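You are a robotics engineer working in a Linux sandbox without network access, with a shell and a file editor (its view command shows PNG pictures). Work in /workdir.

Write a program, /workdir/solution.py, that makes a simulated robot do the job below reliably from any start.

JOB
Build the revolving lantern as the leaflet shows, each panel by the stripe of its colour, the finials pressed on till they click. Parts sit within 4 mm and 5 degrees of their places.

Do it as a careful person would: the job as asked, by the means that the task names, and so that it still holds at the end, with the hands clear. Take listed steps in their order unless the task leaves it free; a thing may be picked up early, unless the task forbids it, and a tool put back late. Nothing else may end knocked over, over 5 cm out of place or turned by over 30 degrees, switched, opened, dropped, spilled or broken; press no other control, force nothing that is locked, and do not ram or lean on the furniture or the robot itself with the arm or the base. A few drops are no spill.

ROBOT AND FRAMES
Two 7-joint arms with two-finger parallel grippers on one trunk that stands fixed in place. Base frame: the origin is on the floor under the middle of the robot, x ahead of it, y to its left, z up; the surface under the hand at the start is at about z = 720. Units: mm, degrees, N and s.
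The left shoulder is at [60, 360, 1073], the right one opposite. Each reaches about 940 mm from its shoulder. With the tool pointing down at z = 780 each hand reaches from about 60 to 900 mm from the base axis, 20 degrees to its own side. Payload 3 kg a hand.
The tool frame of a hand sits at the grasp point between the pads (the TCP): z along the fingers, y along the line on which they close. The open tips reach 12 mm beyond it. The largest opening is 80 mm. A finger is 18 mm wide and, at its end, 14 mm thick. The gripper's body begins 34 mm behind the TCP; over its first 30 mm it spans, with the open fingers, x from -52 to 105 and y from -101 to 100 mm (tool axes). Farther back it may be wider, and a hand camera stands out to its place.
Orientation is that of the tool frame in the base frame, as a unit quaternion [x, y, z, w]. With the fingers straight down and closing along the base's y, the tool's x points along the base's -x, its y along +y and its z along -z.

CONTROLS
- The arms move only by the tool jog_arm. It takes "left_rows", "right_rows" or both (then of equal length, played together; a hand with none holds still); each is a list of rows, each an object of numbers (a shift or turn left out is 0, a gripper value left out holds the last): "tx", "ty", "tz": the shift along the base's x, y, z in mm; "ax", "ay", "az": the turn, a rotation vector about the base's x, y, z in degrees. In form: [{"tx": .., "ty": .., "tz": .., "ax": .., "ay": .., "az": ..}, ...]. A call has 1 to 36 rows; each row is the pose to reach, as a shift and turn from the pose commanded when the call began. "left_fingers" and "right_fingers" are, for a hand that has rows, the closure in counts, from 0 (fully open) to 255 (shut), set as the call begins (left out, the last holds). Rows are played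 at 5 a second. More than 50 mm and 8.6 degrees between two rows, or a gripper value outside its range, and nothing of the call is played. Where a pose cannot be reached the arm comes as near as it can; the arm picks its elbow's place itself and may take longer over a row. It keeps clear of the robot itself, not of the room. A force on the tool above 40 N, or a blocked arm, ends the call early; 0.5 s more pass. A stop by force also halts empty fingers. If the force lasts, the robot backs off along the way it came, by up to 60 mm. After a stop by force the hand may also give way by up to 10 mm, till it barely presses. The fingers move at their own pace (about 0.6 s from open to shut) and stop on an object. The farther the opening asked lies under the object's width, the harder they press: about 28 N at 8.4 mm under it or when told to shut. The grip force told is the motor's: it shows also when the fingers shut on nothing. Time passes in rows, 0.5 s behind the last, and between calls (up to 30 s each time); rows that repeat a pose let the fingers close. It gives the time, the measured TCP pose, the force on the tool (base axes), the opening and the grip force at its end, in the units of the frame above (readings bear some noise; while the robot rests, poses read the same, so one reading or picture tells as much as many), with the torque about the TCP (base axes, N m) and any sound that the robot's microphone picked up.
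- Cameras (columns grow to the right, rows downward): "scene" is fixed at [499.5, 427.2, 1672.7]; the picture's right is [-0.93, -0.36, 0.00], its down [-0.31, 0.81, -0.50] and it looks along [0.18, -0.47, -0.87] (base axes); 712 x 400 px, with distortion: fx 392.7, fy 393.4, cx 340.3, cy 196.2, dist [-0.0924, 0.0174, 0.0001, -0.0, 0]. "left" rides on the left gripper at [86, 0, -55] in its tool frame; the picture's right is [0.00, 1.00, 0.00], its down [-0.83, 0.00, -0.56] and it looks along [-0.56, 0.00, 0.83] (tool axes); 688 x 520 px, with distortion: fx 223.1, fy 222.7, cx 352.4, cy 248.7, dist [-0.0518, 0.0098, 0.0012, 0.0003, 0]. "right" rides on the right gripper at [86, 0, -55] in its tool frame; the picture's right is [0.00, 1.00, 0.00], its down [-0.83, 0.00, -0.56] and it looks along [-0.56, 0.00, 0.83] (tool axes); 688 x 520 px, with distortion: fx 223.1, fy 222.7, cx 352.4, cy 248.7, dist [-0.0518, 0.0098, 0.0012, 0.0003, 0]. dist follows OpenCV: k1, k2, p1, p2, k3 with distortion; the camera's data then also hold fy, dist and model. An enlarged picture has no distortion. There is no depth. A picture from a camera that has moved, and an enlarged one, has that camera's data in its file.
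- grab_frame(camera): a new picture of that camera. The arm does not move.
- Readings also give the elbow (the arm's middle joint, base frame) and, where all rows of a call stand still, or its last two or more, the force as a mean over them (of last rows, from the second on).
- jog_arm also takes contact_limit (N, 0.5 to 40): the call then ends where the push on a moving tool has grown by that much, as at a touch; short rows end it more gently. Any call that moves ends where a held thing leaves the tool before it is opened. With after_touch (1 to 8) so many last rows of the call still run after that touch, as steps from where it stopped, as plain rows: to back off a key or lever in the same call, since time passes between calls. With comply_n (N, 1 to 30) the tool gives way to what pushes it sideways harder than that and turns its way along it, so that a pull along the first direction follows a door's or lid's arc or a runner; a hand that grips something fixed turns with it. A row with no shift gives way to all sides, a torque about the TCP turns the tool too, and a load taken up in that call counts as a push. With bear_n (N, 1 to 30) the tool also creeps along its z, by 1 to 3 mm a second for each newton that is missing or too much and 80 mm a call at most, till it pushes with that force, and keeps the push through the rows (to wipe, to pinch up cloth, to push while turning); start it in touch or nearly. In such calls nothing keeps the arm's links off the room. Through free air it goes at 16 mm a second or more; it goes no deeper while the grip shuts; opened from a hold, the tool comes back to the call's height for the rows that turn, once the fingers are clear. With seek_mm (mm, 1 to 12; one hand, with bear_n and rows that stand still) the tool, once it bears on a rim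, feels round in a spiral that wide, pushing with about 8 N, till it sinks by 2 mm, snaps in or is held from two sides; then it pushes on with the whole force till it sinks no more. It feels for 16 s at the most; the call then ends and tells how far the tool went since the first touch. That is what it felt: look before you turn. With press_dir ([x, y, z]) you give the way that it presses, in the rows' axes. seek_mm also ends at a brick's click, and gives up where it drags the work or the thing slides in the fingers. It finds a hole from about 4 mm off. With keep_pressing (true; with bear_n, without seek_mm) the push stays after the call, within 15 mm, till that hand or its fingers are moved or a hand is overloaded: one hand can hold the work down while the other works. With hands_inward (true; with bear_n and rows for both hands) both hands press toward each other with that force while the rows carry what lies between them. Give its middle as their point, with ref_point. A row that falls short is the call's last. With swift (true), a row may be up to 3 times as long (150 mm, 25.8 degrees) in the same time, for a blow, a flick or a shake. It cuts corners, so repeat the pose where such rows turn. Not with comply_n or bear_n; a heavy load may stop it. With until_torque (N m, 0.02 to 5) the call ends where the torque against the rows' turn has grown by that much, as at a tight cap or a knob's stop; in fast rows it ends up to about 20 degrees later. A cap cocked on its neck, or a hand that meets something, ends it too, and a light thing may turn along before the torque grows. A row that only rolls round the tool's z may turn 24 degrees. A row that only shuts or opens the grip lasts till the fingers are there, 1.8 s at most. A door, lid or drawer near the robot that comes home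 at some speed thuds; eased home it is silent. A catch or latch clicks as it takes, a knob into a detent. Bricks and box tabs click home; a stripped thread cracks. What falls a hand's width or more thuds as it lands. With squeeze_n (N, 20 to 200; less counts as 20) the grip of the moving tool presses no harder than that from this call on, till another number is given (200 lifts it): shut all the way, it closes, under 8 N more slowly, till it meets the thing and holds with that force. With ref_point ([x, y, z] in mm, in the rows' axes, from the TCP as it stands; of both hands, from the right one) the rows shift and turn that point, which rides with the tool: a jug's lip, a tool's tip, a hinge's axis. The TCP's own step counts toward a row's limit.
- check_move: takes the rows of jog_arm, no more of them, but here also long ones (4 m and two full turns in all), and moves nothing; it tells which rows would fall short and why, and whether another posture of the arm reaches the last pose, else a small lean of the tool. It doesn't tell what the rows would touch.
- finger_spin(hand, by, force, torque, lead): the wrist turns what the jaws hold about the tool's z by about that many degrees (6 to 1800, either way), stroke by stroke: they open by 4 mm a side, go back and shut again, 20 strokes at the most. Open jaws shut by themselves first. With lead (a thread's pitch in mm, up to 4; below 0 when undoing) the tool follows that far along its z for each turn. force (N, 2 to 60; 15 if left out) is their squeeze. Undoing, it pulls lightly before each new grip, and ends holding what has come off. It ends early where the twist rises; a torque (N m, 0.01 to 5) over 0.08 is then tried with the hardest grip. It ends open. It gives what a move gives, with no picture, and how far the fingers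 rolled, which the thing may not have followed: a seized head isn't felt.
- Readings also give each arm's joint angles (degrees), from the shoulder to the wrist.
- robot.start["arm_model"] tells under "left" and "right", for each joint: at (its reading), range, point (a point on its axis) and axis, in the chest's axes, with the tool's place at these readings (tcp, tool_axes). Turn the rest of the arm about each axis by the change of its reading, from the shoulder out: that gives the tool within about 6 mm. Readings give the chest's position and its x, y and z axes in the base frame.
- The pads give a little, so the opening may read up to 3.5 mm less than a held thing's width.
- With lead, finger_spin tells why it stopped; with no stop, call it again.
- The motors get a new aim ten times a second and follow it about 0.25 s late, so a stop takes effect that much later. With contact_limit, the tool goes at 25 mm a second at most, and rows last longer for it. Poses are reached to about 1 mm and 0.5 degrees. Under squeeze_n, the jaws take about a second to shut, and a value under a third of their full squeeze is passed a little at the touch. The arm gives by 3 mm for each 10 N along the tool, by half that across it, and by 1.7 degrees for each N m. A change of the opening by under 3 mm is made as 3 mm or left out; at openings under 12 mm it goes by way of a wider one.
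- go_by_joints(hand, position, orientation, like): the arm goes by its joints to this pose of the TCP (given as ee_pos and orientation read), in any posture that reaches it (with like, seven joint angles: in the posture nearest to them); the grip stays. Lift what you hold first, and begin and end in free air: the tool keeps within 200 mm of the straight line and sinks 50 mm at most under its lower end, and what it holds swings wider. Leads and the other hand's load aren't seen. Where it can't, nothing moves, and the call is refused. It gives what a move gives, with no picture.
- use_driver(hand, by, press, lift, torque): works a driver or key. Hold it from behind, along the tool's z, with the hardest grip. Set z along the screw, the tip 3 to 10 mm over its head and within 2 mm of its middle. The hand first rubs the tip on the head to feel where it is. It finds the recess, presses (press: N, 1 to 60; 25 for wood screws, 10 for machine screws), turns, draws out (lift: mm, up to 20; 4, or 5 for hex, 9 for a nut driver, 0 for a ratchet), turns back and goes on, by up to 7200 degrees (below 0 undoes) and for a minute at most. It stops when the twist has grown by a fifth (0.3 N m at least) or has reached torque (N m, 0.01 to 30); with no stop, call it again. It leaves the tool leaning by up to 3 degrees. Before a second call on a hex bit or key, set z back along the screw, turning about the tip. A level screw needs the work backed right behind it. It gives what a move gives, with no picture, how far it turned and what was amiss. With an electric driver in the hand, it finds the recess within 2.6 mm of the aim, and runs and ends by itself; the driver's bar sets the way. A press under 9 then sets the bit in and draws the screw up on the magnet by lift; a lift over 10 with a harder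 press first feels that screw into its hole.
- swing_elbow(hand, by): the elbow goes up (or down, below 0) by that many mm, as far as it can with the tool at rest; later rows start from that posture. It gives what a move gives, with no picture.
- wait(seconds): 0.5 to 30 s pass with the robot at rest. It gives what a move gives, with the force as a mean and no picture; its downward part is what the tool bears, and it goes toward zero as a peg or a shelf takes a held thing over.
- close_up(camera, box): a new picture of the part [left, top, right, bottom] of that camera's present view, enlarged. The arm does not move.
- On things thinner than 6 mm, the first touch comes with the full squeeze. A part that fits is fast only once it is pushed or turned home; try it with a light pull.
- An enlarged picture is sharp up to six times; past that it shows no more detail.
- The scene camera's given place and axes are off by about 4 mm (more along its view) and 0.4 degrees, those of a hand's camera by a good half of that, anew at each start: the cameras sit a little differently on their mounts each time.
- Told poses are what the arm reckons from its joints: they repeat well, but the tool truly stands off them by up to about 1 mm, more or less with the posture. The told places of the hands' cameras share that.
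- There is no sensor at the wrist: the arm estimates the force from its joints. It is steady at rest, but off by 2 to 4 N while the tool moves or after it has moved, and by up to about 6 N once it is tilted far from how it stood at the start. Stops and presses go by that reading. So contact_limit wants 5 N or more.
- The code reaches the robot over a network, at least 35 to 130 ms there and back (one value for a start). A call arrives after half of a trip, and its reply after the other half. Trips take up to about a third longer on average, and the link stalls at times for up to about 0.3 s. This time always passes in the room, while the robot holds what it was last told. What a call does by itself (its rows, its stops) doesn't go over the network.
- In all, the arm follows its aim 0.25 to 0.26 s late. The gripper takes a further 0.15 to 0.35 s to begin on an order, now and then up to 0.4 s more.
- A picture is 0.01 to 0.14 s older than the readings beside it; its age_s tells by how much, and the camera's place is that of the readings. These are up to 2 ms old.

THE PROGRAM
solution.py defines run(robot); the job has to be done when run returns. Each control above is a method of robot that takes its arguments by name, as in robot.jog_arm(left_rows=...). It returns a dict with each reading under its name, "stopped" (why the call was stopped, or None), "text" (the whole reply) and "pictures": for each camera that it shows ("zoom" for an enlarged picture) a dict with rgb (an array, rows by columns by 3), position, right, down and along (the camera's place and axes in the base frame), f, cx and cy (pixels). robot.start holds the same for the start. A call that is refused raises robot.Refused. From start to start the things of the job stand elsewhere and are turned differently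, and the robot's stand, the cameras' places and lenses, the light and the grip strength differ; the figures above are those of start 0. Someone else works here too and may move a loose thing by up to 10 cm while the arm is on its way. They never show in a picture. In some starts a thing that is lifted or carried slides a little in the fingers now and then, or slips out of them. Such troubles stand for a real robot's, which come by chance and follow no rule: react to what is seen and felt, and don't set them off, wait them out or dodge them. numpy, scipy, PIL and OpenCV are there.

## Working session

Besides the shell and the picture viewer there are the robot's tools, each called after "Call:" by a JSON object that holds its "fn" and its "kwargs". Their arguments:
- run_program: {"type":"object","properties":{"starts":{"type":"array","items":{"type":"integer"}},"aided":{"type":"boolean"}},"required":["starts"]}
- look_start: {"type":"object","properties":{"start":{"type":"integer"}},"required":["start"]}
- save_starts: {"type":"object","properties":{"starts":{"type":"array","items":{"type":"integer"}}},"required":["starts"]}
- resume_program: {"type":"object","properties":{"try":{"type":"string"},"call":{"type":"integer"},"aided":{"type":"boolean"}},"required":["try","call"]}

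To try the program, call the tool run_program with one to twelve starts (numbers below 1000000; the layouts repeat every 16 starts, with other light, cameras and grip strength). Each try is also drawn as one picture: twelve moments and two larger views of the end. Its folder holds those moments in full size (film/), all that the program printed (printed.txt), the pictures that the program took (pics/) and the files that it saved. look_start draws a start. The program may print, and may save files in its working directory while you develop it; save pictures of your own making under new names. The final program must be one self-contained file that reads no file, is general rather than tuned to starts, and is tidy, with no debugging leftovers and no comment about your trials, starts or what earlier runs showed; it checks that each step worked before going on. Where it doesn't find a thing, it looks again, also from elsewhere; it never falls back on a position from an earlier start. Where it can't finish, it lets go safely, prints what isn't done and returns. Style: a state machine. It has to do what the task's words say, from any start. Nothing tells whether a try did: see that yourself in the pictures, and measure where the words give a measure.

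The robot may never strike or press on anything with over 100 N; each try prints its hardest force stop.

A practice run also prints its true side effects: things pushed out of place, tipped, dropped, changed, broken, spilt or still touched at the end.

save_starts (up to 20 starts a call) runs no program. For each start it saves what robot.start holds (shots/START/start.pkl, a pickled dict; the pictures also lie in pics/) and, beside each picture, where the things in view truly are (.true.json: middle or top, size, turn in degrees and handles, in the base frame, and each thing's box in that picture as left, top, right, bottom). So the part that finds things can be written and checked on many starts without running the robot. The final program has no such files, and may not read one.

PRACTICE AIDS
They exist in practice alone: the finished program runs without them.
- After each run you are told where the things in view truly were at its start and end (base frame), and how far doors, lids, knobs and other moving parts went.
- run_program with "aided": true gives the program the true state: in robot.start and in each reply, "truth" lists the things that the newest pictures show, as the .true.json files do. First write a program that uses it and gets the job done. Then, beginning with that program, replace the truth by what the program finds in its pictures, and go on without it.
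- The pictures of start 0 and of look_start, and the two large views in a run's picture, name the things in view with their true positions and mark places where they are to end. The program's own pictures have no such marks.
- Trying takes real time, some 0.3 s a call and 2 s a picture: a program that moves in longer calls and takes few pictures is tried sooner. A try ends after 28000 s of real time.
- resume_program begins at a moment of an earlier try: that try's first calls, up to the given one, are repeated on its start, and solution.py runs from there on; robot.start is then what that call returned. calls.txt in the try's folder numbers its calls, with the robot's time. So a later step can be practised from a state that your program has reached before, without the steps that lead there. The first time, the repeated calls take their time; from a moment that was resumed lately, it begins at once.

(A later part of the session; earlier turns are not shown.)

```bash
cd /workdir && cat src/c_parts.py
```

```text
# ----------------------------------------------------------------------------------------------
# The kinds of things. Each has its origin in the middle of its underside and z up its axis.
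# ----------------------------------------------------------------------------------------------
TABLE_TOP = 720.0
BOARD_THICKNESS = 12.0
BASE_HEIGHT = 28.0
POST_OFFSET = 58.0         # from the lantern's axis to a post's, along either side
WELL_OFFSET = 31.0
WELL_DEPTH = 6.0
TENON_LENGTH = 20.0
BAR_LENGTH = 120.0         # of the grooved part of a post
PEG_LENGTH = 18.0
SPINDLE_DEPTH = 21.0       # how far the spindle's foot sinks into the base
CAROUSEL_LIFT = 44.0       # how high the carousel's rim hangs over the base
CROWN_THICKNESS = 8.0
LEAFLET_SLOPE = 65.0
ANY, DARK, WHITE, RED, YELLOW, GOLD, WOOD, PALE = range(8)
CORNERS = [(1, 1), (-1, 1), (-1, -1), (1, -1)]


def edgelets(points, tangents, first, second, outward, colour):
    """Rows that each describe a short piece of an edge.

    It shows where just one of the faces with the normals first and second is turned to the eye.
    The colour lies on the side that outward points away from."""
    return np.hstack([np.broadcast_to(column, np.shape(points))
                      for column in (points, tangents, first, second, outward)]
                     + [np.full((len(points), 1), colour)])


def spaced(start, end, spacing):
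    start, end = np.array(start, float), np.array(end, float)
    count = max(1, round(np.linalg.norm(end - start) / spacing))
    return start + np.outer((np.arange(count) + 0.5) / count, end - start)


def box_edges(solid, spacing, colour):
    rows = []
    for along in range(3):
        tangent, one, other = np.roll(solid.frame[:3, :3].T, -along, 0)
        half = np.roll(solid.half, -along)
        for a, b in CORNERS:
            middle = solid.frame[:3, 3] + a * half[1] * one + b * half[2] * other
            points = spaced(middle - half[0] * tangent, middle + half[0] * tangent, spacing)
            rows.append(edgelets(points, tangent, a * one, b * other, a * one + b * other, colour))
    return np.vstack(rows)


def lathe_edges(profile, spacing, colour, facets=48):
    """The edges of a turned body whose profile runs up its outside as (radius, height)."""
    radial, rows = circle(facets), []
    around = np.cross(UP, radial)
    profile = np.array(profile, float)
    slopes = [unit(step) for step in np.diff(profile, axis=0)]
    normals = [radial * dh - UP * dr for dr, dh in slopes]
    before, after = (turn((0, 0, sign * 180 / facets)).T for sign in (-1, 1))
    for i, (dr, dh) in enumerate(slopes):
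        if abs(dh) > 0.1:
            rows += [edgelets(radial * r + UP * h, radial * dr + UP * dh, normals[i] @ before,
                              normals[i] @ after, normals[i], colour)
                     for r, h in spaced(profile[i], profile[i + 1], spacing)]
        if i and slopes[i - 1][0] * dh > slopes[i - 1][1] * dr:
            r, h = profile[i]
            rim = edgelets(radial * r + UP * h, around, normals[i - 1], normals[i],
                           normals[i - 1] + normals[i], colour)
            rows.append(rim[::max(1, round(spacing * facets / (6.3 * r)))])
    return np.vstack(rows)


def ring_mark(middle, radius, spacing, colour, facing=UP):
    """The border of a round patch or hole in a level face."""
    radial = circle(max(8, round(6.3 * radius / spacing)))
    return edgelets(middle + radius * radial, np.cross(UP, radial), facing, 0.0, radial, colour)


def frame_mark(middle, across, along, spacing, colour, inside=True):
    """The border of a rectangle with these half sides, seen from where their product points."""
    middle, across, along = (np.array(vector, float) for vector in (middle, across, along))
    facing = unit(np.cross(across, along))
    return np.vstack([edgelets(spaced(middle + out - side, middle + out + side, spacing),
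                               unit(side), facing, 0.0, unit(out) * (1 if inside else -1), colour)
                      for out, side in ((across, along), (-across, along),
                                        (along, across), (-along, across))])


def spots(colour, xs, ys, zs):
    """Rows of a point and the colour that shows there."""
    return np.array([(x, y, z, colour) for x in xs for y in ys for z in zs], float)


def ring_spots(colour, radius, height, count=8):
    return np.c_[circle(count) * radius + UP * height, np.full(count, colour)]


class Grip:
    """A way to hold a thing: the tool's pose in the thing's frame, and what speaks against it."""

    def __init__(self, tool, width, penalty):
        self.tool, self.width, self.penalty = tool, width, penalty


def grips(width, holds, leans, rolls=(0,), penalty=0.0):
    """Grips that close along the thing's y; each hold is a point for the pads and its penalty."""
    result = []
    for (point, extra), lean, roll, spin in itertools.product(holds, leans, rolls, (0, 180)):
        rotation = tool_rotation(0, lean, spin, roll)
        cost = penalty + extra + 0.05 * abs(lean) + 0.2 * abs(roll) + spin / 180
        if lean or not spin:
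            result.append(Grip(pose(point - PAD_MIDDLE * rotation[:, 2], rotation), width, cost))
    return result


class Kind:
    """What is known of a kind of thing.

    Turns tells how many turns about z leave it the same. It is sought where the colours of its
    inner spots show and those of its outer ones don't. Its rests are its poses on a level support:
    upright, and turned by each of the falls, the first of which lays it down."""

    def __init__(self, name, solids, edges=(), turns=1, inner=(), outer=(), falls=(), ways=()):
        self.name, self.solids, self.turns = name, solids, turns
        self.is_round = turns > 4
        self.edges = np.vstack(edges) if edges else None
        self.inner = np.vstack(inner) if inner else None
        self.outer = np.vstack(outer) if outer else None
        self.grips = sorted(ways, key=lambda grip: grip.penalty)
        self.symmetries = np.array([flat_pose(0, 0, 0, 360 * i / turns) for i in range(turns)])
        self.skin = np.vstack([solid.skin(max(6.0, solid.reach / 10)) for solid in solids])
        self.middle = (self.skin.min(0) + self.skin.max(0)) / 2
        self.radius = float(np.linalg.norm(self.skin - self.middle, axis=1).max())
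        self.top = UP * self.skin[:, 2].max()
        self.rests = [np.eye(4)] + [
            pose(np.r_[-(fall @ self.middle)[:2], -(self.skin @ fall[2]).min()], fall)
            for fall in map(turn, falls)]

    def twin(self, frame, like):
        """Of the poses in which it looks as at the frame, the one nearest to another."""
        relative = frame[:3, :3].T @ like[:3, :3]
        yaw = heading((relative[0, 0] + relative[1, 1], relative[1, 0] - relative[0, 1]))
        return frame @ flat_pose(0, 0, 0, yaw - (0 if self.is_round else wrapped(yaw, 360 / self.turns)))


def tilts(*angles, axis=(0, 1, 0)):
    return np.outer(angles, axis)


def make_board():
    slab = box((-162, 162), (-421, 421), (0, BOARD_THICKNESS))
    return Kind("board", [slab], [frame_mark(UP * BOARD_THICKNESS, (162, 0, 0), (0, 421, 0), 20, PALE)],
                turns=2)


def make_leaflet():
    leaning = pose(rotation=turn((0, 90 - LEAFLET_SLOPE, 0)))
    sheet = box((0, 2), (-210, 210), (0, 297)).moved(leaning)
    backing = box((2, 40), (-210, 210), (0, 297)).moved(leaning)
    inner = spots(WHITE, [0], np.linspace(-200, 200, 9), (8, 40, 100))
    outer = np.vstack([spots(WHITE, [0], (-222, 222), (100, 150, 200)),
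                       spots(WHITE, [-16], np.linspace(-200, 200, 9), [-6])])
    for rows in (inner, outer):
        rows[:, :3] = apply(leaning, rows[:, :3])
    return Kind("leaflet", [sheet, backing], [box_edges(sheet, 15, WHITE)], 1, [inner], [outer])


def make_base():
    top = BASE_HEIGHT
    block = box((-80, 80), (-80, 80), (0, top))
    edges = [box_edges(block, 8, ANY), ring_mark(UP * top, 6.3, 3, DARK)]
    inner, outer = [], []
    for side in (-1, 1):
        edges += [frame_mark((71 * side, 0, top), (5, 0, 0), (0, 40, 0), 4, RED),
                  frame_mark((0, 71 * side, top), (40, 0, 0), (0, 5, 0), 4, YELLOW)]
        along = np.linspace(-34, 34, 5)
        inner += [spots(RED, [71 * side], along, [top]), spots(YELLOW, along, [71 * side], [top])]
        outer += [spots(RED, [50 * side], along, [top]), spots(YELLOW, along, [50 * side], [top])]
    edges += [frame_mark((POST_OFFSET * x, POST_OFFSET * y, top), (6.4, 0, 0), (0, 6.4, 0), 4, DARK)
              for x, y in CORNERS]
    ways = []
    for lean in (-20, -10, 0, 10, 20):
        lowest = turn((0, -lean, 0)) @ (-7 * np.sign(lean), 0, PAD_MIDDLE - FINGER_TIP)
        ways += grips(2 * WELL_OFFSET - 30, [(UP * (top - WELL_DEPTH) - lowest, 0)], [lean])
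    return Kind("base", [block], edges, 2, inner, outer, (), ways)


def make_tea_light():
    edges = [lathe_edges([(0, 0), (17.5, 0), (17.5, 17.4), (0, 17.4)], 4, WHITE),
             ring_mark(UP * 17.4, 17.5, 2.5, WHITE),
             lathe_edges([(2.4, 18), (3.5, 22), (3.6, 26), (2.7, 30.5), (1.4, 33), (0, 34)], 3, YELLOW)]
    holds = [((x, 0, h), abs(x) / 3 + abs(h - 16) / 3) for x in (0, -5, 5) for h in (16, 19)]
    ways = grips(35, holds, (-10, 0, 10, 15, 20, 25, 30, 35, 40), (0, -10, 10))
    ways += grips(35, [((x, 0, 12), 4) for x in (0, -4)], (45, 55, 65))
    ways += grips(35, [((-4, 0, 9), 4)], (90, 115, 140))
    return Kind("tea light", [cylinder(17.5, (0, 17.4)), cylinder(3, (17.4, 33))], edges, 36,
                [ring_spots(WHITE, 12, 14)], [ring_spots(WHITE, 27, 14)],
                tilts(90, 137), ways)


def make_spindle():
    edges = [lathe_edges([(0, 0), (5.2, 0), (6, 1), (6, 46), (3.8, 46), (3.8, 112), (0.7, 118),
                          (0, 118)], 3, WOOD)]
    heights = (34, 42, 58, 74, 90, 106)
    ways = grips(7.6, [((0, 0, 94), 0), ((-6.5, 0, 94), 6)], range(0, 71, 10))
    ways += grips(7.6, [((-6.5, 0, height), 8) for height in (62, 106)], (50, 70, 90, 110, 130))
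    ways += grips(12, [((-6, 0, height), 8) for height in (36, 10)], (50, 70, 90, 110, 130))
    return Kind("spindle", [cylinder(6, (0, 46)), cylinder(3.8, (46, 113)), cylinder(1, (113, 118))],
                edges, 24, [spots(WOOD, [0], [0], heights)],
                [ring_spots(WOOD, 9, height, 4) for height in heights[2:]],
                tilts(90, 78, 102, 62, 118), ways)


def make_carousel():
    edges = [lathe_edges([(0, 0), (28.5, 0), (28.5, 54), (0, 54)], 4, ANY),
             ring_mark(UP * 54, 28.5, 4, ANY), ring_mark(UP * 67.5, 5.9, 2, WOOD),
             lathe_edges([(6.3, 58), (6.3, 67)], 2, WOOD)]
    holds = [((x, 0, h), abs(x) / 2 + (h - 66) / 2) for x in (0, -4, 4) for h in (66.5, 68, 69.5)]
    return Kind("carousel", [cylinder(28.5, (0, 54.5)), cylinder(6.3, (54.5, 68))], edges, 36,
                [ring_spots(RED, 18, 54)], [ring_spots(RED, 40, 54)], tilts(90, 152),
                grips(12.8, holds, range(-10, 81, 10)) + grips(57, [((-6, 0, 40), 10)], (60, 90, 120, 150)))


def make_post():
    top = TENON_LENGTH + BAR_LENGTH
    bars = [box((2.5 * x, 9.5 * x), (2.5 * y, 9.5 * y), (TENON_LENGTH, top)) for x, y in CORNERS]
    tenon = box((-6, 6), (-6, 6), (0, TENON_LENGTH))
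    core = box((-5, 5), (-5, 5), (TENON_LENGTH, top))
    end = top + PEG_LENGTH
    edges = [box_edges(bar, 5, WOOD) for bar in bars] + [
        box_edges(tenon, 3, WOOD), lathe_edges([(4.1, top), (4.1, end - 3), (2.45, end), (0, end)], 3, WOOD)]
    heights = (40, 80, 120, 136)
    ways = grips(19, [((0, 0, 127), 0), ((-4, 0, 127), 4)], range(0, 71, 10))
    ways += grips(19, [((-4, 0, height), 8) for height in (132, 115, 80, 45, 27)], (45, 65, 90, 115, 135))
    ways += grips(12, [((-3, 0, 9), 12)], (65, 90, 115, 135)) + grips(8.2, [((-3, 0, 150), 12)], (45, 65, 90, 115))
    return Kind("post", bars + [tenon, core, cylinder(4.1, (top, end))], edges, 4,
                [spots(WOOD, (-5, 5), (-5, 5), heights)],
                [ring_spots(WOOD, 22, height, 6) for height in heights[1:]],
                tilts(90, 81, 99, 70, 110, 55, 125), ways)


def make_panel(name, colour):
    sheet = box((-52, 52), (-1.5, 1.5), (0, 118))
    edges = [box_edges(sheet, 5, WOOD)]
    edges += [frame_mark((0, 1.5 * side, 59), (-42.5 * side, 0, 0), (0, 0, 50), 8, colour)
              for side in (-1, 1)]
    inner = [spots(colour, (-31, 31), [0], (30, 44, 76, 92)), spots(colour, (-16, 0, 16), [0], [100])]
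    outer = [spots(colour, (-60, 60), [0], (44, 76, 100)), spots(colour, (-30, 0, 30), [0], [128]),
             spots(colour, (-30, 0, 30), (-14, 14), [104])]
    holds = [((x, 0, h), abs(x) / 15 + (h - 109) / 2) for x in (0, -20, 20, 38) for h in (109, 113)]
    return Kind(name, [sheet], edges, 2, inner, outer, tilts(90, 78, 62, 45, 28, 14, axis=(1, 0, 0)),
                grips(3, holds, (0, 5, 10, 20, 30, 40)))


def make_crown():
    top = CROWN_THICKNESS
    beams = [box((-73, 73), (47, 73), (0, top)).moved(flat_pose(0, 0, 0, 90 * i)) for i in range(4)]
    edges = [box_edges(box((-73, 73), (-73, 73), (0, top)), 6, RED),
             frame_mark(UP * top, (47, 0, 0), (0, 47, 0), 6, RED, inside=False)]
    edges += [ring_mark((POST_OFFSET * x, POST_OFFSET * y, top), 5.8, 4, ANY) for x, y in CORNERS]
    along = (-40, 0, 40)
    inner = [spots(RED, along, (-60, 60), [top]), spots(RED, (-60, 60), along, [top]),
             spots(RED, (-68, 68), (-68, 68), [top])]
    outer = [spots(RED, along, (-84, 84), [top]), spots(RED, (-84, 84), along, [top]),
             spots(RED, (-34, 34), (-34, 0, 34), [top])]
    holds = [((0, y, h), (h - 7) / 2) for y in (-60, 60) for h in (7, 11.3)]
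    return Kind("crown", beams, edges, 4, inner, outer, tilts(8, 18, 32, 50),
                grips(26, holds, range(0, 41, 10)))


def make_finial():
    profile = [(0, 0), (7.5, 0), (8.1, 0.6), (8.3, 11.3), (8.7, 14.5), (8, 17), (7.1, 19), (5.8, 21),
               (3.5, 23), (1.2, 24.5), (0, 24.7)]
    holds = [((x, 0, h), abs(x) / 4 + (h - 15) / 2) for x in (0, -4.5, 4.5) for h in (15, 18)]
    ways = grips(18, holds, range(0, 91, 5))
    for skew, width in ((0, 18), (-25, 21), (25, 21), (90, 25)):
        across = pose((0, 0, 13), turn((0, -90, 0)) @ turn((0, 0, skew)))
        ways += [Grip(across @ grip.tool, width, grip.penalty)
                 for grip in grips(width, [(4 * UP, 4 + min(abs(skew), 2))], (-25, -12, 0, 12, 25))]
    return Kind("finial", [cylinder(8.1, (0, 17)), cylinder(5, (17, 22)), cylinder(1, (22, 25))],
                [lathe_edges(profile, 1.5, GOLD)], 36, [spots(YELLOW, (-3, 3), (-3, 3), (6, 14))],
                [ring_spots(YELLOW, 19, 10)], tilts(87), ways)


BOARD, LEAFLET, BASE = make_board(), make_leaflet(), make_base()
TEA_LIGHT, SPINDLE, CAROUSEL = make_tea_light(), make_spindle(), make_carousel()
POST, CROWN, FINIAL = make_post(), make_crown(), make_finial()
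RED_PANEL, YELLOW_PANEL = make_panel("red panel", RED), make_panel("yellow panel", YELLOW)
RAILS = Kind("rails", [box((-40, 40), (2 * side, 11 * side), (0, 19)) for side in (-1, 1)])
BATTENS = Kind("battens", [box((-81, 81), (28 * side, 42 * side), (0, 8)) for side in (-1, 1)])
RACK = Kind("rack", [box((-15.5, 15.5), (-25, 25), (0, 20))])
TABLE = box((300, 1500), (-1200, 1200), (TABLE_TOP - 200, TABLE_TOP))


class Thing:
    """A thing on the table, where it was last seen or put."""

    def __init__(self, kind, frame):
        self.kind, self.pose = kind, frame
        self.views = []                # good pictures of it where it is now
        self.support = None            # the thing that it leans on
        self.sunk = 0.0                # how far it has to be lifted to come free
        self.in_doubt = False          # whether it may be somewhere else

    def middle(self):
        return apply(self.pose, self.kind.middle)

    def skin(self):
        return apply(self.pose, self.kind.skin)

    def solids(self):
        return [solid.moved(self.pose) for solid in self.kind.solids]
```

```bash
cd /workdir && cat src/b_arm.py dev/droptest.py dev/hooks.py dev/replay.py dev/state.py dev/resume.py dev/p5.py; for s in 104 108 110 111 105 107; do ls runs/021_start$s/ov/*found* ; done
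```

```text
# ----------------------------------------------------------------------------------------------
# The shape and the kinematics of an arm.
# ----------------------------------------------------------------------------------------------
FINGER_TIP = 12.0          # how far the pads reach beyond the TCP
PAD_MIDDLE = 3.0           # where the middle of the pads lies along the tool
WRIST_BACK = 207.0         # from the TCP back to the level of the wrist
WRIST_ASIDE = 88.0         # from the tool's axis to the middle of the wrist
WRIST_REACH = 715.0        # from the shoulder to the wrist, a little short of full stretch
PALM = [box((-17, 17), (-98, 98), (-44, -34)), box((-23, 23), (-101, 101), (-68, -42)),
        box((-29, 29), (-104, 101), (-100, -68)), box((-52, -28), (-14, 14), (-83, -41)),
        box((28, 55), (-7, 7), (-96, -70)), box((55, 75), (-7, 7), (-84, -58)),
        cylinder(45, (-160, -106)), box((-36, 36), (20, 88), (-148, -106)),
        box((-12, 12), (-106, -30), (-116, -100))]
CAMERA_BODY = box((72, 107), (-21, 21), (-77, -38))
PALM_SKIN = np.vstack([solid.skin(9.0) for solid in PALM + [CAMERA_BODY]])
PALM_SKIN = PALM_SKIN[np.min([solid.gap(PALM_SKIN) for solid in PALM], 0) > -1.0]
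PALM_CORNERS = PALM_SKIN[np.unique((PALM_SKIN @ np.vstack([circle(16) + z * UP for z in (0.3, 0.8, 2)]).T).argmax(0))]


def finger_solids(opening):
    """Both fingers in the tool frame, at an opening."""
    sections = [(9, (0, 14), (-6, 8)), (7, (0, 14), (8, FINGER_TIP)), (9.5, (7, 20), (-15, -6)),
                (10, (11, 26), (-34, -15))]
    return [box((-half, half), side * (opening / 2 + np.array(y)), z)
            for side in (-1, 1) for half, y, z in sections]


FINGER_SKIN = np.vstack([solid.skin(5.0) for solid in finger_solids(0.2)])


def finger_skin(opening):
    return FINGER_SKIN + np.outer(np.sign(FINGER_SKIN[:, 1]), (0, opening / 2, 0))


class Kinematics:
    """Joint angles to poses and back, for many postures at once."""

    def __init__(self, start, hand):
        model = start["arm_model"][hand]
        chest = pose(start["chest position"], np.array(start["chest axes"], float).T)
        self.zero = np.array(model["at"], float)
        self.limits = np.array(model["range"], float)
        self.points = apply(chest, model["point"])
        self.axes = np.array([chest[:3, :3] @ unit(axis) for axis in model["axis"]])
        axes = Rotation.from_matrix(np.array(model["tool_axes"], float).T).as_matrix()
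        self.tool = chest @ pose(model["tcp"], axes)
        self.shoulder = self.points[1]
        self.side = math.copysign(1.0, self.shoulder[1])
        self.crosses = np.array([np.cross(np.eye(3), axis) for axis in self.axes])

    def forward(self, joints):
        """Tool poses, and a point on and the direction of each joint's axis."""
        angles = np.radians(np.atleast_2d(joints) - self.zero)
        rotation, shift = np.tile(np.eye(3), (len(angles), 1, 1)), np.zeros((len(angles), 3))
        points, axes = [], []
        for i, cross in enumerate(self.crosses):
            points.append(rotation @ self.points[i] + shift)
            axes.append(rotation @ self.axes[i])
            angle = angles[:, i, None, None]
            rotation = rotation @ (np.eye(3) + np.sin(angle) * cross
                                   + (1 - np.cos(angle)) * (cross @ cross))
            shift = points[-1] - rotation @ self.points[i]
        moved = np.tile(np.eye(4), (len(angles), 1, 1))
        moved[:, :3, :3], moved[:, :3, 3] = rotation, shift
        return moved @ self.tool, np.stack(points, 1), np.stack(axes, 1)

    def slack(self, tools):
        """How much farther the arm could stretch at tool poses, at best."""
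        way = tools[..., :3, 3] - WRIST_BACK * tools[..., :3, 2] - self.shoulder
        along = (way * tools[..., :3, 2]).sum(-1)
        across = np.sqrt(np.maximum((way * way).sum(-1) - along ** 2, 0.0))
        return WRIST_REACH - np.hypot(along, across - WRIST_ASIDE)

    def within_reach(self, tool):
        """The tool pose, drawn level towards the shoulder as far as the reach needs."""
        for _ in range(6):
            inward = unit((self.shoulder - tool[:3, 3]) * (1, 1, 0))
            tool = shifted(tool, inward * max(0.0, 6.0 - self.slack(tool)))
        return tool

    def solve(self, targets, seeds, rounds=40, settle=0.0):
        """Joints for each target from its seed, and whether the target is reached.

        With settle, the spare joint motion leads the elbow up and away from the joints' ends."""
        joints, scale = np.array(seeds, float), 300.0
        low, high = self.limits[:, 0] + 4, self.limits[:, 1] - 4
        low[3] = 33.0
        for count in range(rounds + 1):
            tools, points, axes = self.forward(joints)
            twist = targets[:, :3, :3] @ tools[:, :3, :3].transpose(0, 2, 1)
            twist = Rotation.from_matrix(twist).as_rotvec()
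            error = np.c_[(targets[:, :3, 3] - tools[:, :3, 3]) / scale, twist]
            size = np.linalg.norm(error, axis=1)
            if count == rounds or (not settle and size.max() < 5e-4):
                return joints, size < 4e-3
            jacobian = np.concatenate(
                [np.cross(axes, tools[:, None, :3, 3] - points) / scale, axes], 2)
            pull = np.zeros_like(joints)
            if settle and count < rounds - 8:
                pull = -settle * ((joints - (low + high) / 2) / (high - low) * 2) ** 5
                pull[:, 2] -= 0.3 * settle * np.radians(joints[:, 2])
            error *= np.minimum(1, 0.5 / (size + 1e-9))[:, None]
            error -= np.einsum("nji,nj->ni", jacobian, pull)
            gram = jacobian.transpose(0, 2, 1) @ jacobian + 1e-3 * np.eye(6)
            step = (jacobian @ np.linalg.solve(gram, error[..., None]))[..., 0] + pull
            step *= np.minimum(1, 0.5 / (np.abs(step).max(1) + 1e-9))[:, None]
            joints = np.clip(joints + np.degrees(step), low, high)

    def postures(self, target, near=None):
        """The distinct comfortable postures that reach a tool pose."""
        swing = -self.side * heading(target[:3, 3] - self.shoulder)
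        seeds = [(swing, 40, 0, 85, wrist, bend, last) for last in (-150, -45, 60)
                 for wrist, bend in ((0, 45), (80, 40), (-80, 40), (0, -10))]
        seeds = ([] if near is None else [near]) + seeds
        joints, reached = self.solve(np.tile(target, (len(seeds), 1, 1)), seeds, settle=0.6)
        found = []
        for posture in joints[reached]:
            upright = abs(posture[2]) < 75 and posture[1] > -45
            if upright and all(np.abs(posture - other).max() > 25 for other in found):
                found.append(posture)
        return found

    def follow(self, joints, waypoints):
        """The postures along straight moves through the waypoints, or None if out of reach."""
        path, start = [np.array(joints, float)], self.forward(joints)[0][0]
        for end in waypoints:
            steps = max(1, math.ceil(max(distance(start, end) / 30, angle_between(start, end) / 8)))
            for step in range(1, steps + 1):
                joints, reached = self.solve(between(start, end, step / steps)[None], path[-1:], 12)
                if not reached[0] or np.abs(joints[0] - path[-1]).max() > 30:
                    return None
                path.append(joints[0])
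            start = end

    def balls(self, joints):
        """Balls that cover the arm from the elbow to the hand: their middles and radii."""
        tools, points, axes = self.forward(joints)
        wrist, elbow, across = points[:, 4], points[:, 3], -axes[:, 5]
        back = axes[:, 4] * np.sign(((elbow - wrist) * axes[:, 4]).sum(1))[:, None]
        along = tools[:, :3, 2]
        neck = tools[:, :3, 3] - WRIST_BACK * along
        rods = [(neck - 50 * along, neck + 50 * along, 47, 5), (neck - 8 * across, wrist, 50, 4),
                (wrist - 8 * across, wrist + 80 * across, 52, 4),
                (wrist + 90 * across + 50 * back, wrist + 70 * across + 160 * back, 42, 4),
                (wrist + 40 * across + 190 * back, wrist + 240 * back, 58, 2),
                (wrist + 290 * back, elbow, 75, 3)]
        middles = [a + (b - a) * share for a, b, _, count in rods
                   for share in np.linspace(0, 1, count)]
        radii = [radius for _, _, radius, count in rods for _ in range(count)]
        return np.stack(middles, 1), np.array(radii, float)



KINDS=[POST,POST,SPINDLE,TEA_LIGHT]
_Job=Job
class Job(_Job):
    def survey(self):
        self.take_stock();self.origin=self.site=self.base.pose
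        self.rng=np.random.default_rng(int(abs(self.robot.start['pictures']['scene']['position'][0]*1000)))
        self.kind=KINDS[self.rng.integers(len(KINDS))];self.drops=0;self.arm_drop=False
        self.seats=[s for s in self.seats if s.kind is self.kind][-1:];self.part=None
        print('TEST',self.kind.name);return self.choose
    def loose(self,kind):
        if sys._getframe(1).f_code.co_name=='choose' and kind is not self.kind:return []
        all_=super().loose(kind)
        return [self.part] if kind is self.kind and self.part and sys._getframe(1).f_code.co_name in('choose','unblock') else all_
    def carry(self):
        if self.seat:
            if self.drops:print('RECOVERED',self.drops)
            self.part=self.task.thing;self.troubles=0
            if self.drops>=3 and self.seat.guides:self.seats=[];return self.finish
            self.arm_drop=self.drops<3
        return super().carry()
    def play(self,hand,poses,opening=None,**k):
        if getattr(self,'arm_drop',0) and hand.load and len(poses)>3:
            self.arm_drop=False;self.drops+=1
            super().play(hand,poses[:int(self.rng.integers(1,max(2,len(poses)*0.75)))])
            super().play(hand,[hand.aim]*3,hand.opening+8);hand.grip_width=200
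            raise Slipped('DROP %d at %s'%(self.drops,(hand.load.middle()-self.origin[:3,3]).round()))
        return super().play(hand,poses,opening,**k)
    def push_back(self):return self.finish
import sys


import pickle as _pk, time as _tm, os as _os
np.set_printoptions(suppress=True, precision=1, linewidth=250)
def _overlay(view,things,solids):
    im=view.rgb.copy()
    for t in things:
        if t.kind.edges is None:continue
        tr=Trace(view,t,solids,1.0)
        if not tr.count:continue
        off,cl=tr.match(1.0);g=cl*np.exp(-.5*off**2/(.35**2+tr.grain**2))
        for p,q in zip(view.project(tr.points)[0],g): cv2.circle(im,(int(p[0]*16),int(p[1]*16)),24,(0,255,0) if q>.4 else (0,80,255),-1,cv2.LINE_AA,4)
    return im
class _Logged:
    def __init__(s,r): s.r=r;s.start=r.start;s.Refused=r.Refused;s.n=0;s.f=open('replies.pkl','wb');_pk.dump(r.start,s.f);s.t=0
    def __getattr__(s,name):
        def f(**k):
            try: reply=getattr(s.r,name)(**k)
            except s.r.Refused as e:
                _pk.dump((name,k,str(e)),s.f);raise
            s.n+=1;s.t=reply.get('time_s',s.t)
            slim=dict(reply);slim['pictures']={c:{a:b for a,b in p.items() if a!='rgb'} for c,p in reply.get('pictures',{}).items()}
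            _pk.dump((name,k,slim),s.f);s.f.flush()
            if reply.get('stopped') or reply.get('heard'): _LOG.write('   #%d %s stopped=%.70s heard=%s\n'%(s.n,name,reply.get('stopped'),reply.get('heard')))
            return reply
        return f
_LOG=None
def _note(self,what,thing=None,views=(),things=None,plan=None,reply=None,**k):
    n=getattr(self.robot,'n',0);B=self.origin[:3,3] if self.origin is not None else 0
    if what=='state':
        if k['name'] in('recover','unblock','finish','push_back'):_LOG.write('#%d %s\n'%(n,k['name']))
        return
    out=['#%d'%n,what]
    if thing is not None and what in('task','find','found','aside','around'): out+=[thing.kind.name,thing.middle()-B,'tilt %.0f'%tilt_of(thing.pose)]
    if plan: out+=[plan.hand.name,'c%.1f'%plan.cost,'to',plan.place.frame[:3,3]-B,'tilt %.0f'%tilt_of(plan.place.frame),'z',plan.pick.tool[:3,2]*10,plan.place.tool[:3,2]*10,'t=%.0f real=%.0f cpu=%.0f'%(self.robot.t,_tm.time()-_T0,_tm.process_time())]
    for a,b in k.items(): out+=[a,'%.2f'%b if isinstance(b,float) else b]
    if reply is not None: out+=['F',np.array(reply[self.task.hand.name+'_ft_force'])]
    _LOG.write(' '.join(map(str,out))+'\n');_LOG.flush()
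    if views:
        _os.makedirs('ov',exist_ok=True)
        cv2.imwrite('ov/%03d_%s.jpg'%(n,what),np.hstack([cv2.resize(_overlay(v,things or [thing],self.solids()+thing.solids()),(800,600),interpolation=cv2.INTER_AREA) for v in views])[...,::-1])
Scene.note=_note
def run(robot):
    global _LOG,_T0
    _LOG=open('log.txt','w');_T0=_tm.time();_p=print
    globals()['print']=lambda *a:(_p(*a),_LOG.write('#%d PRINT %s\n'%(job.robot.n,' '.join(map(str,a)))),_LOG.flush())
    job=Job(_Logged(robot));job.run();_LOG.write('end t=%.0f real=%.0f cpu=%.0f\n'%(job.robot.t,_tm.time()-_T0,_tm.process_time()));_LOG.close()
import os;os.environ['OMP_NUM_THREADS']=os.environ['OPENBLAS_NUM_THREADS']='1'
import pickle,glob,sys,time,json,cv2,numpy as np
np.set_printoptions(suppress=True,precision=1,linewidth=200)
class Stop(BaseException):pass
def records(run):
    f=open(f'/workdir/runs/{run}/replies.pkl','rb');out=[]
    try:
        while True:out.append(pickle.load(f))
    except EOFError:return out
class Replay:
    class Refused(Exception):pass
    def __init__(s,run,until):
        s.run=run;r=records(run);s.start=r[0];s.rec=r[1:];s.i=0;s.n=0;s.until=until;s.t=0;s.files=sorted(glob.glob(f'/workdir/runs/{run}/pics/*_zoom.png'),key=lambda f:int(f.split('/')[-1].split('_')[0]))
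        k=sum(x[0]=='close_up' and not isinstance(x[2],str) for x in s.rec);s.files=s.files[len(s.files)-k:]
    def __getattr__(s,name):
        def f(**k):
            if s.n>=s.until or s.i>=len(s.rec):raise Stop()
            nm,kk,reply=s.rec[s.i];s.i+=1
            if nm!=name:print('diverged at',s.n,nm,name);raise Stop()
            if isinstance(reply,str):raise s.Refused(reply)
            s.n+=1
            if name=='close_up':reply['pictures']['zoom']['rgb']=cv2.imread(s.files.pop(0))[...,::-1].copy()
            return reply
        return f
def replay(run,until,note=None,fresh=False):
    """gives (job, namespace) as they were after call `until`"""
    src=open(f'/workdir/runs/{run}/solution.py').read();src=src[:src.index('import pickle as _pk')]
    if fresh:src=''.join(open(f).read() for f in sorted(glob.glob('/workdir/src/*.py')))
    G={};exec(compile(src,'sol','exec'),G);G['print']=lambda *a:None
    if note:G['Scene'].note=note
    sp=f'/workdir/runs/{run}/state.pkl'
    if os.path.exists(sp):
        G['_pk']=pickle;exec(open('/workdir/dev/resume.py').read().replace('/workdir/state.pkl',sp).replace("_pk.dump(st,open('state.pkl','wb'))","pass"),G)
    job=G['Job'](Replay(run,until))
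    try:job.run()
    except Stop:pass
    return job,G
# python dev/state.py RUN CALL : saves the job's state after that call to /workdir/state.pkl
exec(open('/workdir/dev/replay.py').read())
run,n=sys.argv[1],int(sys.argv[2])
job,G=replay(run,n)
T=job.things
st=dict(start=job.robot.start,things=[(t.kind.name,t.pose,T.index(t.support) if t.support else None) for t in T],
 seats=[T.index(s.thing) if s.thing else None for s in job.seats],origin=job.origin,site=job.site,
 hands=[(h.mount_error,h.board_colour,h.aim) for h in job.hands],n=n,last=job.robot.rec[job.robot.i-1][2])
st['last']['pictures']={}
pickle.dump(st,open('/workdir/state.pkl','wb'));print('saved',run,n,[t.kind.name for t in job.lantern()])

_Job=Job
def Job(robot):
    st=_pk.load(open('/workdir/state.pkl','rb'));_pk.dump(st,open('state.pkl','wb'));now=robot.start;robot.start=st['start'];robot.n=st['n']
    job=_Job(robot);K={k.name:k for k in list(globals().values()) if isinstance(k,Kind)}
    job.things=T=[Thing(K[n],p) for n,p,_ in st['things']]
    for t,(_,_,s) in zip(T,st['things']):t.support=None if s is None else T[s]
    for seat,i in zip(job.seats,st['seats']):seat.thing=None if i is None else T[i]
    job.base,job.board=job.every(BASE)[0],job.every(BOARD)[0];job.origin,job.site=st['origin'],st['site']
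    for h,(m,c,a) in zip(job.hands,st['hands']):h.read(now if h.name+'_ee_pos' in now else st['last']);h.mount_error,h.board_colour,h.aim=m,c,a
    job.first=job.choose
    return job
# random drops: python dev/p5.py KIND N
exec(open('/workdir/dev/p1.py').read().split("if __name__")[0])
kind=NAMES[sys.argv[1]];res=[]
for trial in range(int(sys.argv[2])):
    rng=np.random.default_rng(trial);s=int(rng.integers(16));J,B=true_job(s);J.origin=J.base.pose
    J.base.pose=J.site=shifted(J.origin,(-37*(B[0]>800),0,0))
    seats=[x for x in J.seats if x.kind is kind];last=seats[rng.integers(len(seats))]
    for f,y in zip(J.every(FINIAL),(-150,-100,60,110)):f.pose=pose(B+(-183,y,0))
    for seat in J.seats[:J.seats.index(last)]:seat.thing=J.loose(seat.kind)[0];seat.thing.pose=J.base.pose@seat.local
    for t in J.loose(TEA_LIGHT)+J.loose(CAROUSEL):
        if t.pose[0,3]>B[0]:t.pose=pose(B+(-150,-300,0))
    part=J.loose(kind)[0]
    while True:
        rest=kind.rests[1 if kind is not TEA_LIGHT else rng.integers(1,3)] if kind is not CROWN else np.eye(4)
        part.pose=flat_pose(*B+(rng.uniform(-180,90),rng.uniform(-300,300),0),rng.uniform(0,360))@rest
        if least_gap(part.skin(),J.solids(part,J.board))>.5 and (np.abs(part.middle()-J.board.pose[:3,3])[0]<150):break
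    regauged(part);out=[s,(part.middle()-B)[:2].round(),'top to %.0f tilt %.0f'%(heading(part.pose[:3,2]),tilt_of(part.pose))];t0=time.time()
    try:
        for n in range(6):
            st=J.choose()
            if st==J.unblock:st=st()
            p=J.task;th=p.thing;th.pose=p.place.frame;th.support=p.support;J.left_lying.discard(th)
            if not J.seat and tilt_of(th.pose)<30 and th.kind not in STANDS:th.pose=flat_pose(*th.pose[:2,3],732)
            out.append('%s %s c%.0f %s;'%(th.kind.name[:4],p.hand.name[0],p.cost,'SEAT' if J.seat else 't%.0f'%tilt_of(th.pose)))
            if J.seat:J.seat.thing=th
            if J.seat and th is part:break
        else:out.append('FAIL loop')
    except Trouble as e:
        starts=Places(part.pose@kind.symmetries);pk=[]
        for nm,sol in(('all',J.solids(part)),('board',[TABLE]+J.board.solids())):
            c=[(g,h,J.stance(h,g,starts,sol,np.inf,[])) for g in kind.grips for h in J.hands];c=[x for x in c if x[2]];pk.append(len(c))
            if nm=='all':pk.append(sum(J.posed(h,st,sol,[]) for g,h,st in c))
        sp=J.free_spots(part,J.footprint(),False)
        out.append('FAIL picks/posed/free %s spots %s'%(pk,sp and len(sp.frames)))
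    print(*out,'%.0fs'%(time.time()-t0),flush=True)
runs/021_start104/ov/046_found.jpg
runs/021_start104/ov/072_found.jpg
runs/021_start108/ov/052_found.jpg
runs/021_start108/ov/069_found.jpg
runs/021_start110/ov/082_found.jpg
runs/021_start111/ov/048_found.jpg
runs/021_start105/ov/048_found.jpg
runs/021_start105/ov/078_found.jpg
runs/021_start105/ov/098_found.jpg
runs/021_start105/ov/145_found.jpg
runs/021_start105/ov/162_found.jpg
runs/021_start105/ov/211_found.jpg
runs/021_start105/ov/236_found.jpg
runs/021_start105/ov/273_found.jpg
runs/021_start107/ov/047_found.jpg
runs/021_start107/ov/075_found.jpg
runs/021_start107/ov/084_found.jpg
runs/021_start107/ov/103_found.jpg
runs/021_start107/ov/124_found.jpg
runs/021_start107/ov/144_found.jpg
runs/021_start107/ov/167_found.jpg
runs/021_start107/ov/177_found.jpg
runs/021_start107/ov/197_found.jpg
runs/021_start107/ov/222_found.jpg
runs/021_start107/ov/238_found.jpg
```

```bash
cd /workdir && python -c "
import cv2,numpy as np
fs=['runs/021_start104/ov/072_found.jpg','runs/021_start108/ov/069_found.jpg','runs/021_start110/ov/082_found.jpg','runs/021_start111/ov/048_found.jpg']
rows=[cv2.resize(cv2.imread(f)[:,:2400],(1800,450)) if cv2.imread(f).shape[1]>=2400 else cv2.resize(cv2.imread(f),(1800,450)) for f in fs]
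cv2.imwrite('/tmp/m.png',np.vstack(rows))
"; cat dev/p1.py
```

```text
# plan the whole job on true layouts
exec(open('/workdir/dev/off.py').read())
Bs={0:(760,-80),1:(810,-130),2:(760,20),3:(810,-80),4:(760,-180),5:(810,-180),6:(810,-130),7:(760,-80),8:(810,-30),9:(810,-130),10:(760,-180),11:(760,-80),12:(760,-180),13:(810,-80),14:(810,-180),15:(810,-80)}
NAMES={'post':POST,'light':TEA_LIGHT,'carousel':CAROUSEL,'spindle':SPINDLE,'crown':CROWN,'finial':FINIAL}
def true_job(s):
    st=pickle.load(open(f'/workdir/shots/{s}/start.pkl','rb'));J=Job(Fake(st));B=np.array([*Bs[s],732.])
    J.base=Thing(BASE,pose(B));J.board=Thing(BOARD,pose(B+(-41,0,-12)));J.things=[J.base,J.board,Thing(LEAFLET,pose(B+(140,15,-12)))]
    rng=np.random.default_rng(s)
    for t in truth(s):
        n=t['name'].split();k=NAMES.get(n[-1]);c=np.array(t['centre'],float)
        if k in(TEA_LIGHT,CAROUSEL,FINIAL):
            d=np.array([-1,0,0.]) if c[0]-B[0]<-195 and (c[1]-B[1]>-425) else np.array([0,-1,0.])
            if k is FINIAL:d=turn((0,0,rng.uniform(0,360)))@d;c[2]=740.3 if t['tilt'] else 744.5
            R=turn(t['tilt']*np.cross(UP,d));th=Thing(k,pose(c-R@k.middle,R));regauged(th);J.things.append(th)
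    while len(J.every(FINIAL))<4:
        y=max((-90,-30,30,90),key=lambda y:min(abs(f.middle()[1]-B[1]-y) for f in J.every(FINIAL)))
        J.things.append(Thing(FINIAL,pose(B+(-125,y,0))@turn4(rng.uniform(0,360))@FINIAL.rests[1]))
    for y in(200,250,300,350,400):J.things+=[Thing(POST if y<400 else SPINDLE,pose(B+(-145,y,0))),Thing(RACK,pose(B+(-145,y,0)))]
    J.things+=[Thing(CROWN,pose(B+(0,270,8))),Thing(BATTENS,pose(B+(0,270,0)))]
    for k,x,y in((YELLOW_PANEL,-43,-225),(RED_PANEL,22,-225),(RED_PANEL,-43,-362),(YELLOW_PANEL,22,-362)):
        f=flat_pose(*B+(x,y,0),90);J.things+=[Thing(k,f@pose(rotation=turn((rng.choice([-2,2]),0,0)))),Thing(RAILS,f)]
    return J,B
def turn4(a):return flat_pose(0,0,0,a)
def desc(J,p,B):
    sl=lambda st:min(p.hand.arm.slack(st.tool),p.hand.arm.slack(st.above))
    return '%s %s c%.0f(%.0f %.0f) sl%.0f/%.0f'%(p.thing.kind.name[:5],p.hand.name[0],p.cost,p.pick.cost,p.place.cost,sl(p.pick),sl(p.place))
if __name__=='__main__':
  for s in map(int,sys.argv[1:]):
    J,B=true_job(s);t0=time.time();J.origin=J.base.pose;out=[]
    J.note=lambda *a,**k:out.append('drag%.0f:%.1f'%(k['drag'],k['worst'])) if a[0]=='site' else None
    J.site=J.best_site();out.append('%.0fs'%(time.time()-t0))
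    try:
      while True:
        t1=time.time();st=J.choose()
        if st==J.unblock:st=st()
        if st==J.push_back:break
        p=J.task;th=p.thing;th.pose=p.place.frame;th.support=p.support
        if J.seat:J.seat.thing=th
        elif th.kind is FINIAL and tilt_of(th.pose)<30:tl=tilt_of(th.pose);th.pose=flat_pose(*th.pose[:2,3],732);out.append('[%d %d t%.0f]'%(*(th.pose[:2,3]-B[:2]),tl))
        if len(out)>25 or time.time()-t0>240:raise Trouble('loop')
        J.left_lying.discard(th)
        if th.kind is FINIAL and J.seat and (p.cost>9 or tilt_of(p.pick.frame)>30) or p.cost>9 and th.kind is not FINIAL or not J.seat and th.kind is not FINIAL or tilt_of(th.pose)>60 or time.time()-t1>15:out.append(desc(J,p,B)+' %.0fs;'%(time.time()-t1))
    except Trouble as e:out.append('FAIL '+str(e))
    print(s,*out,'total %.0fs'%(time.time()-t0),flush=True)
```

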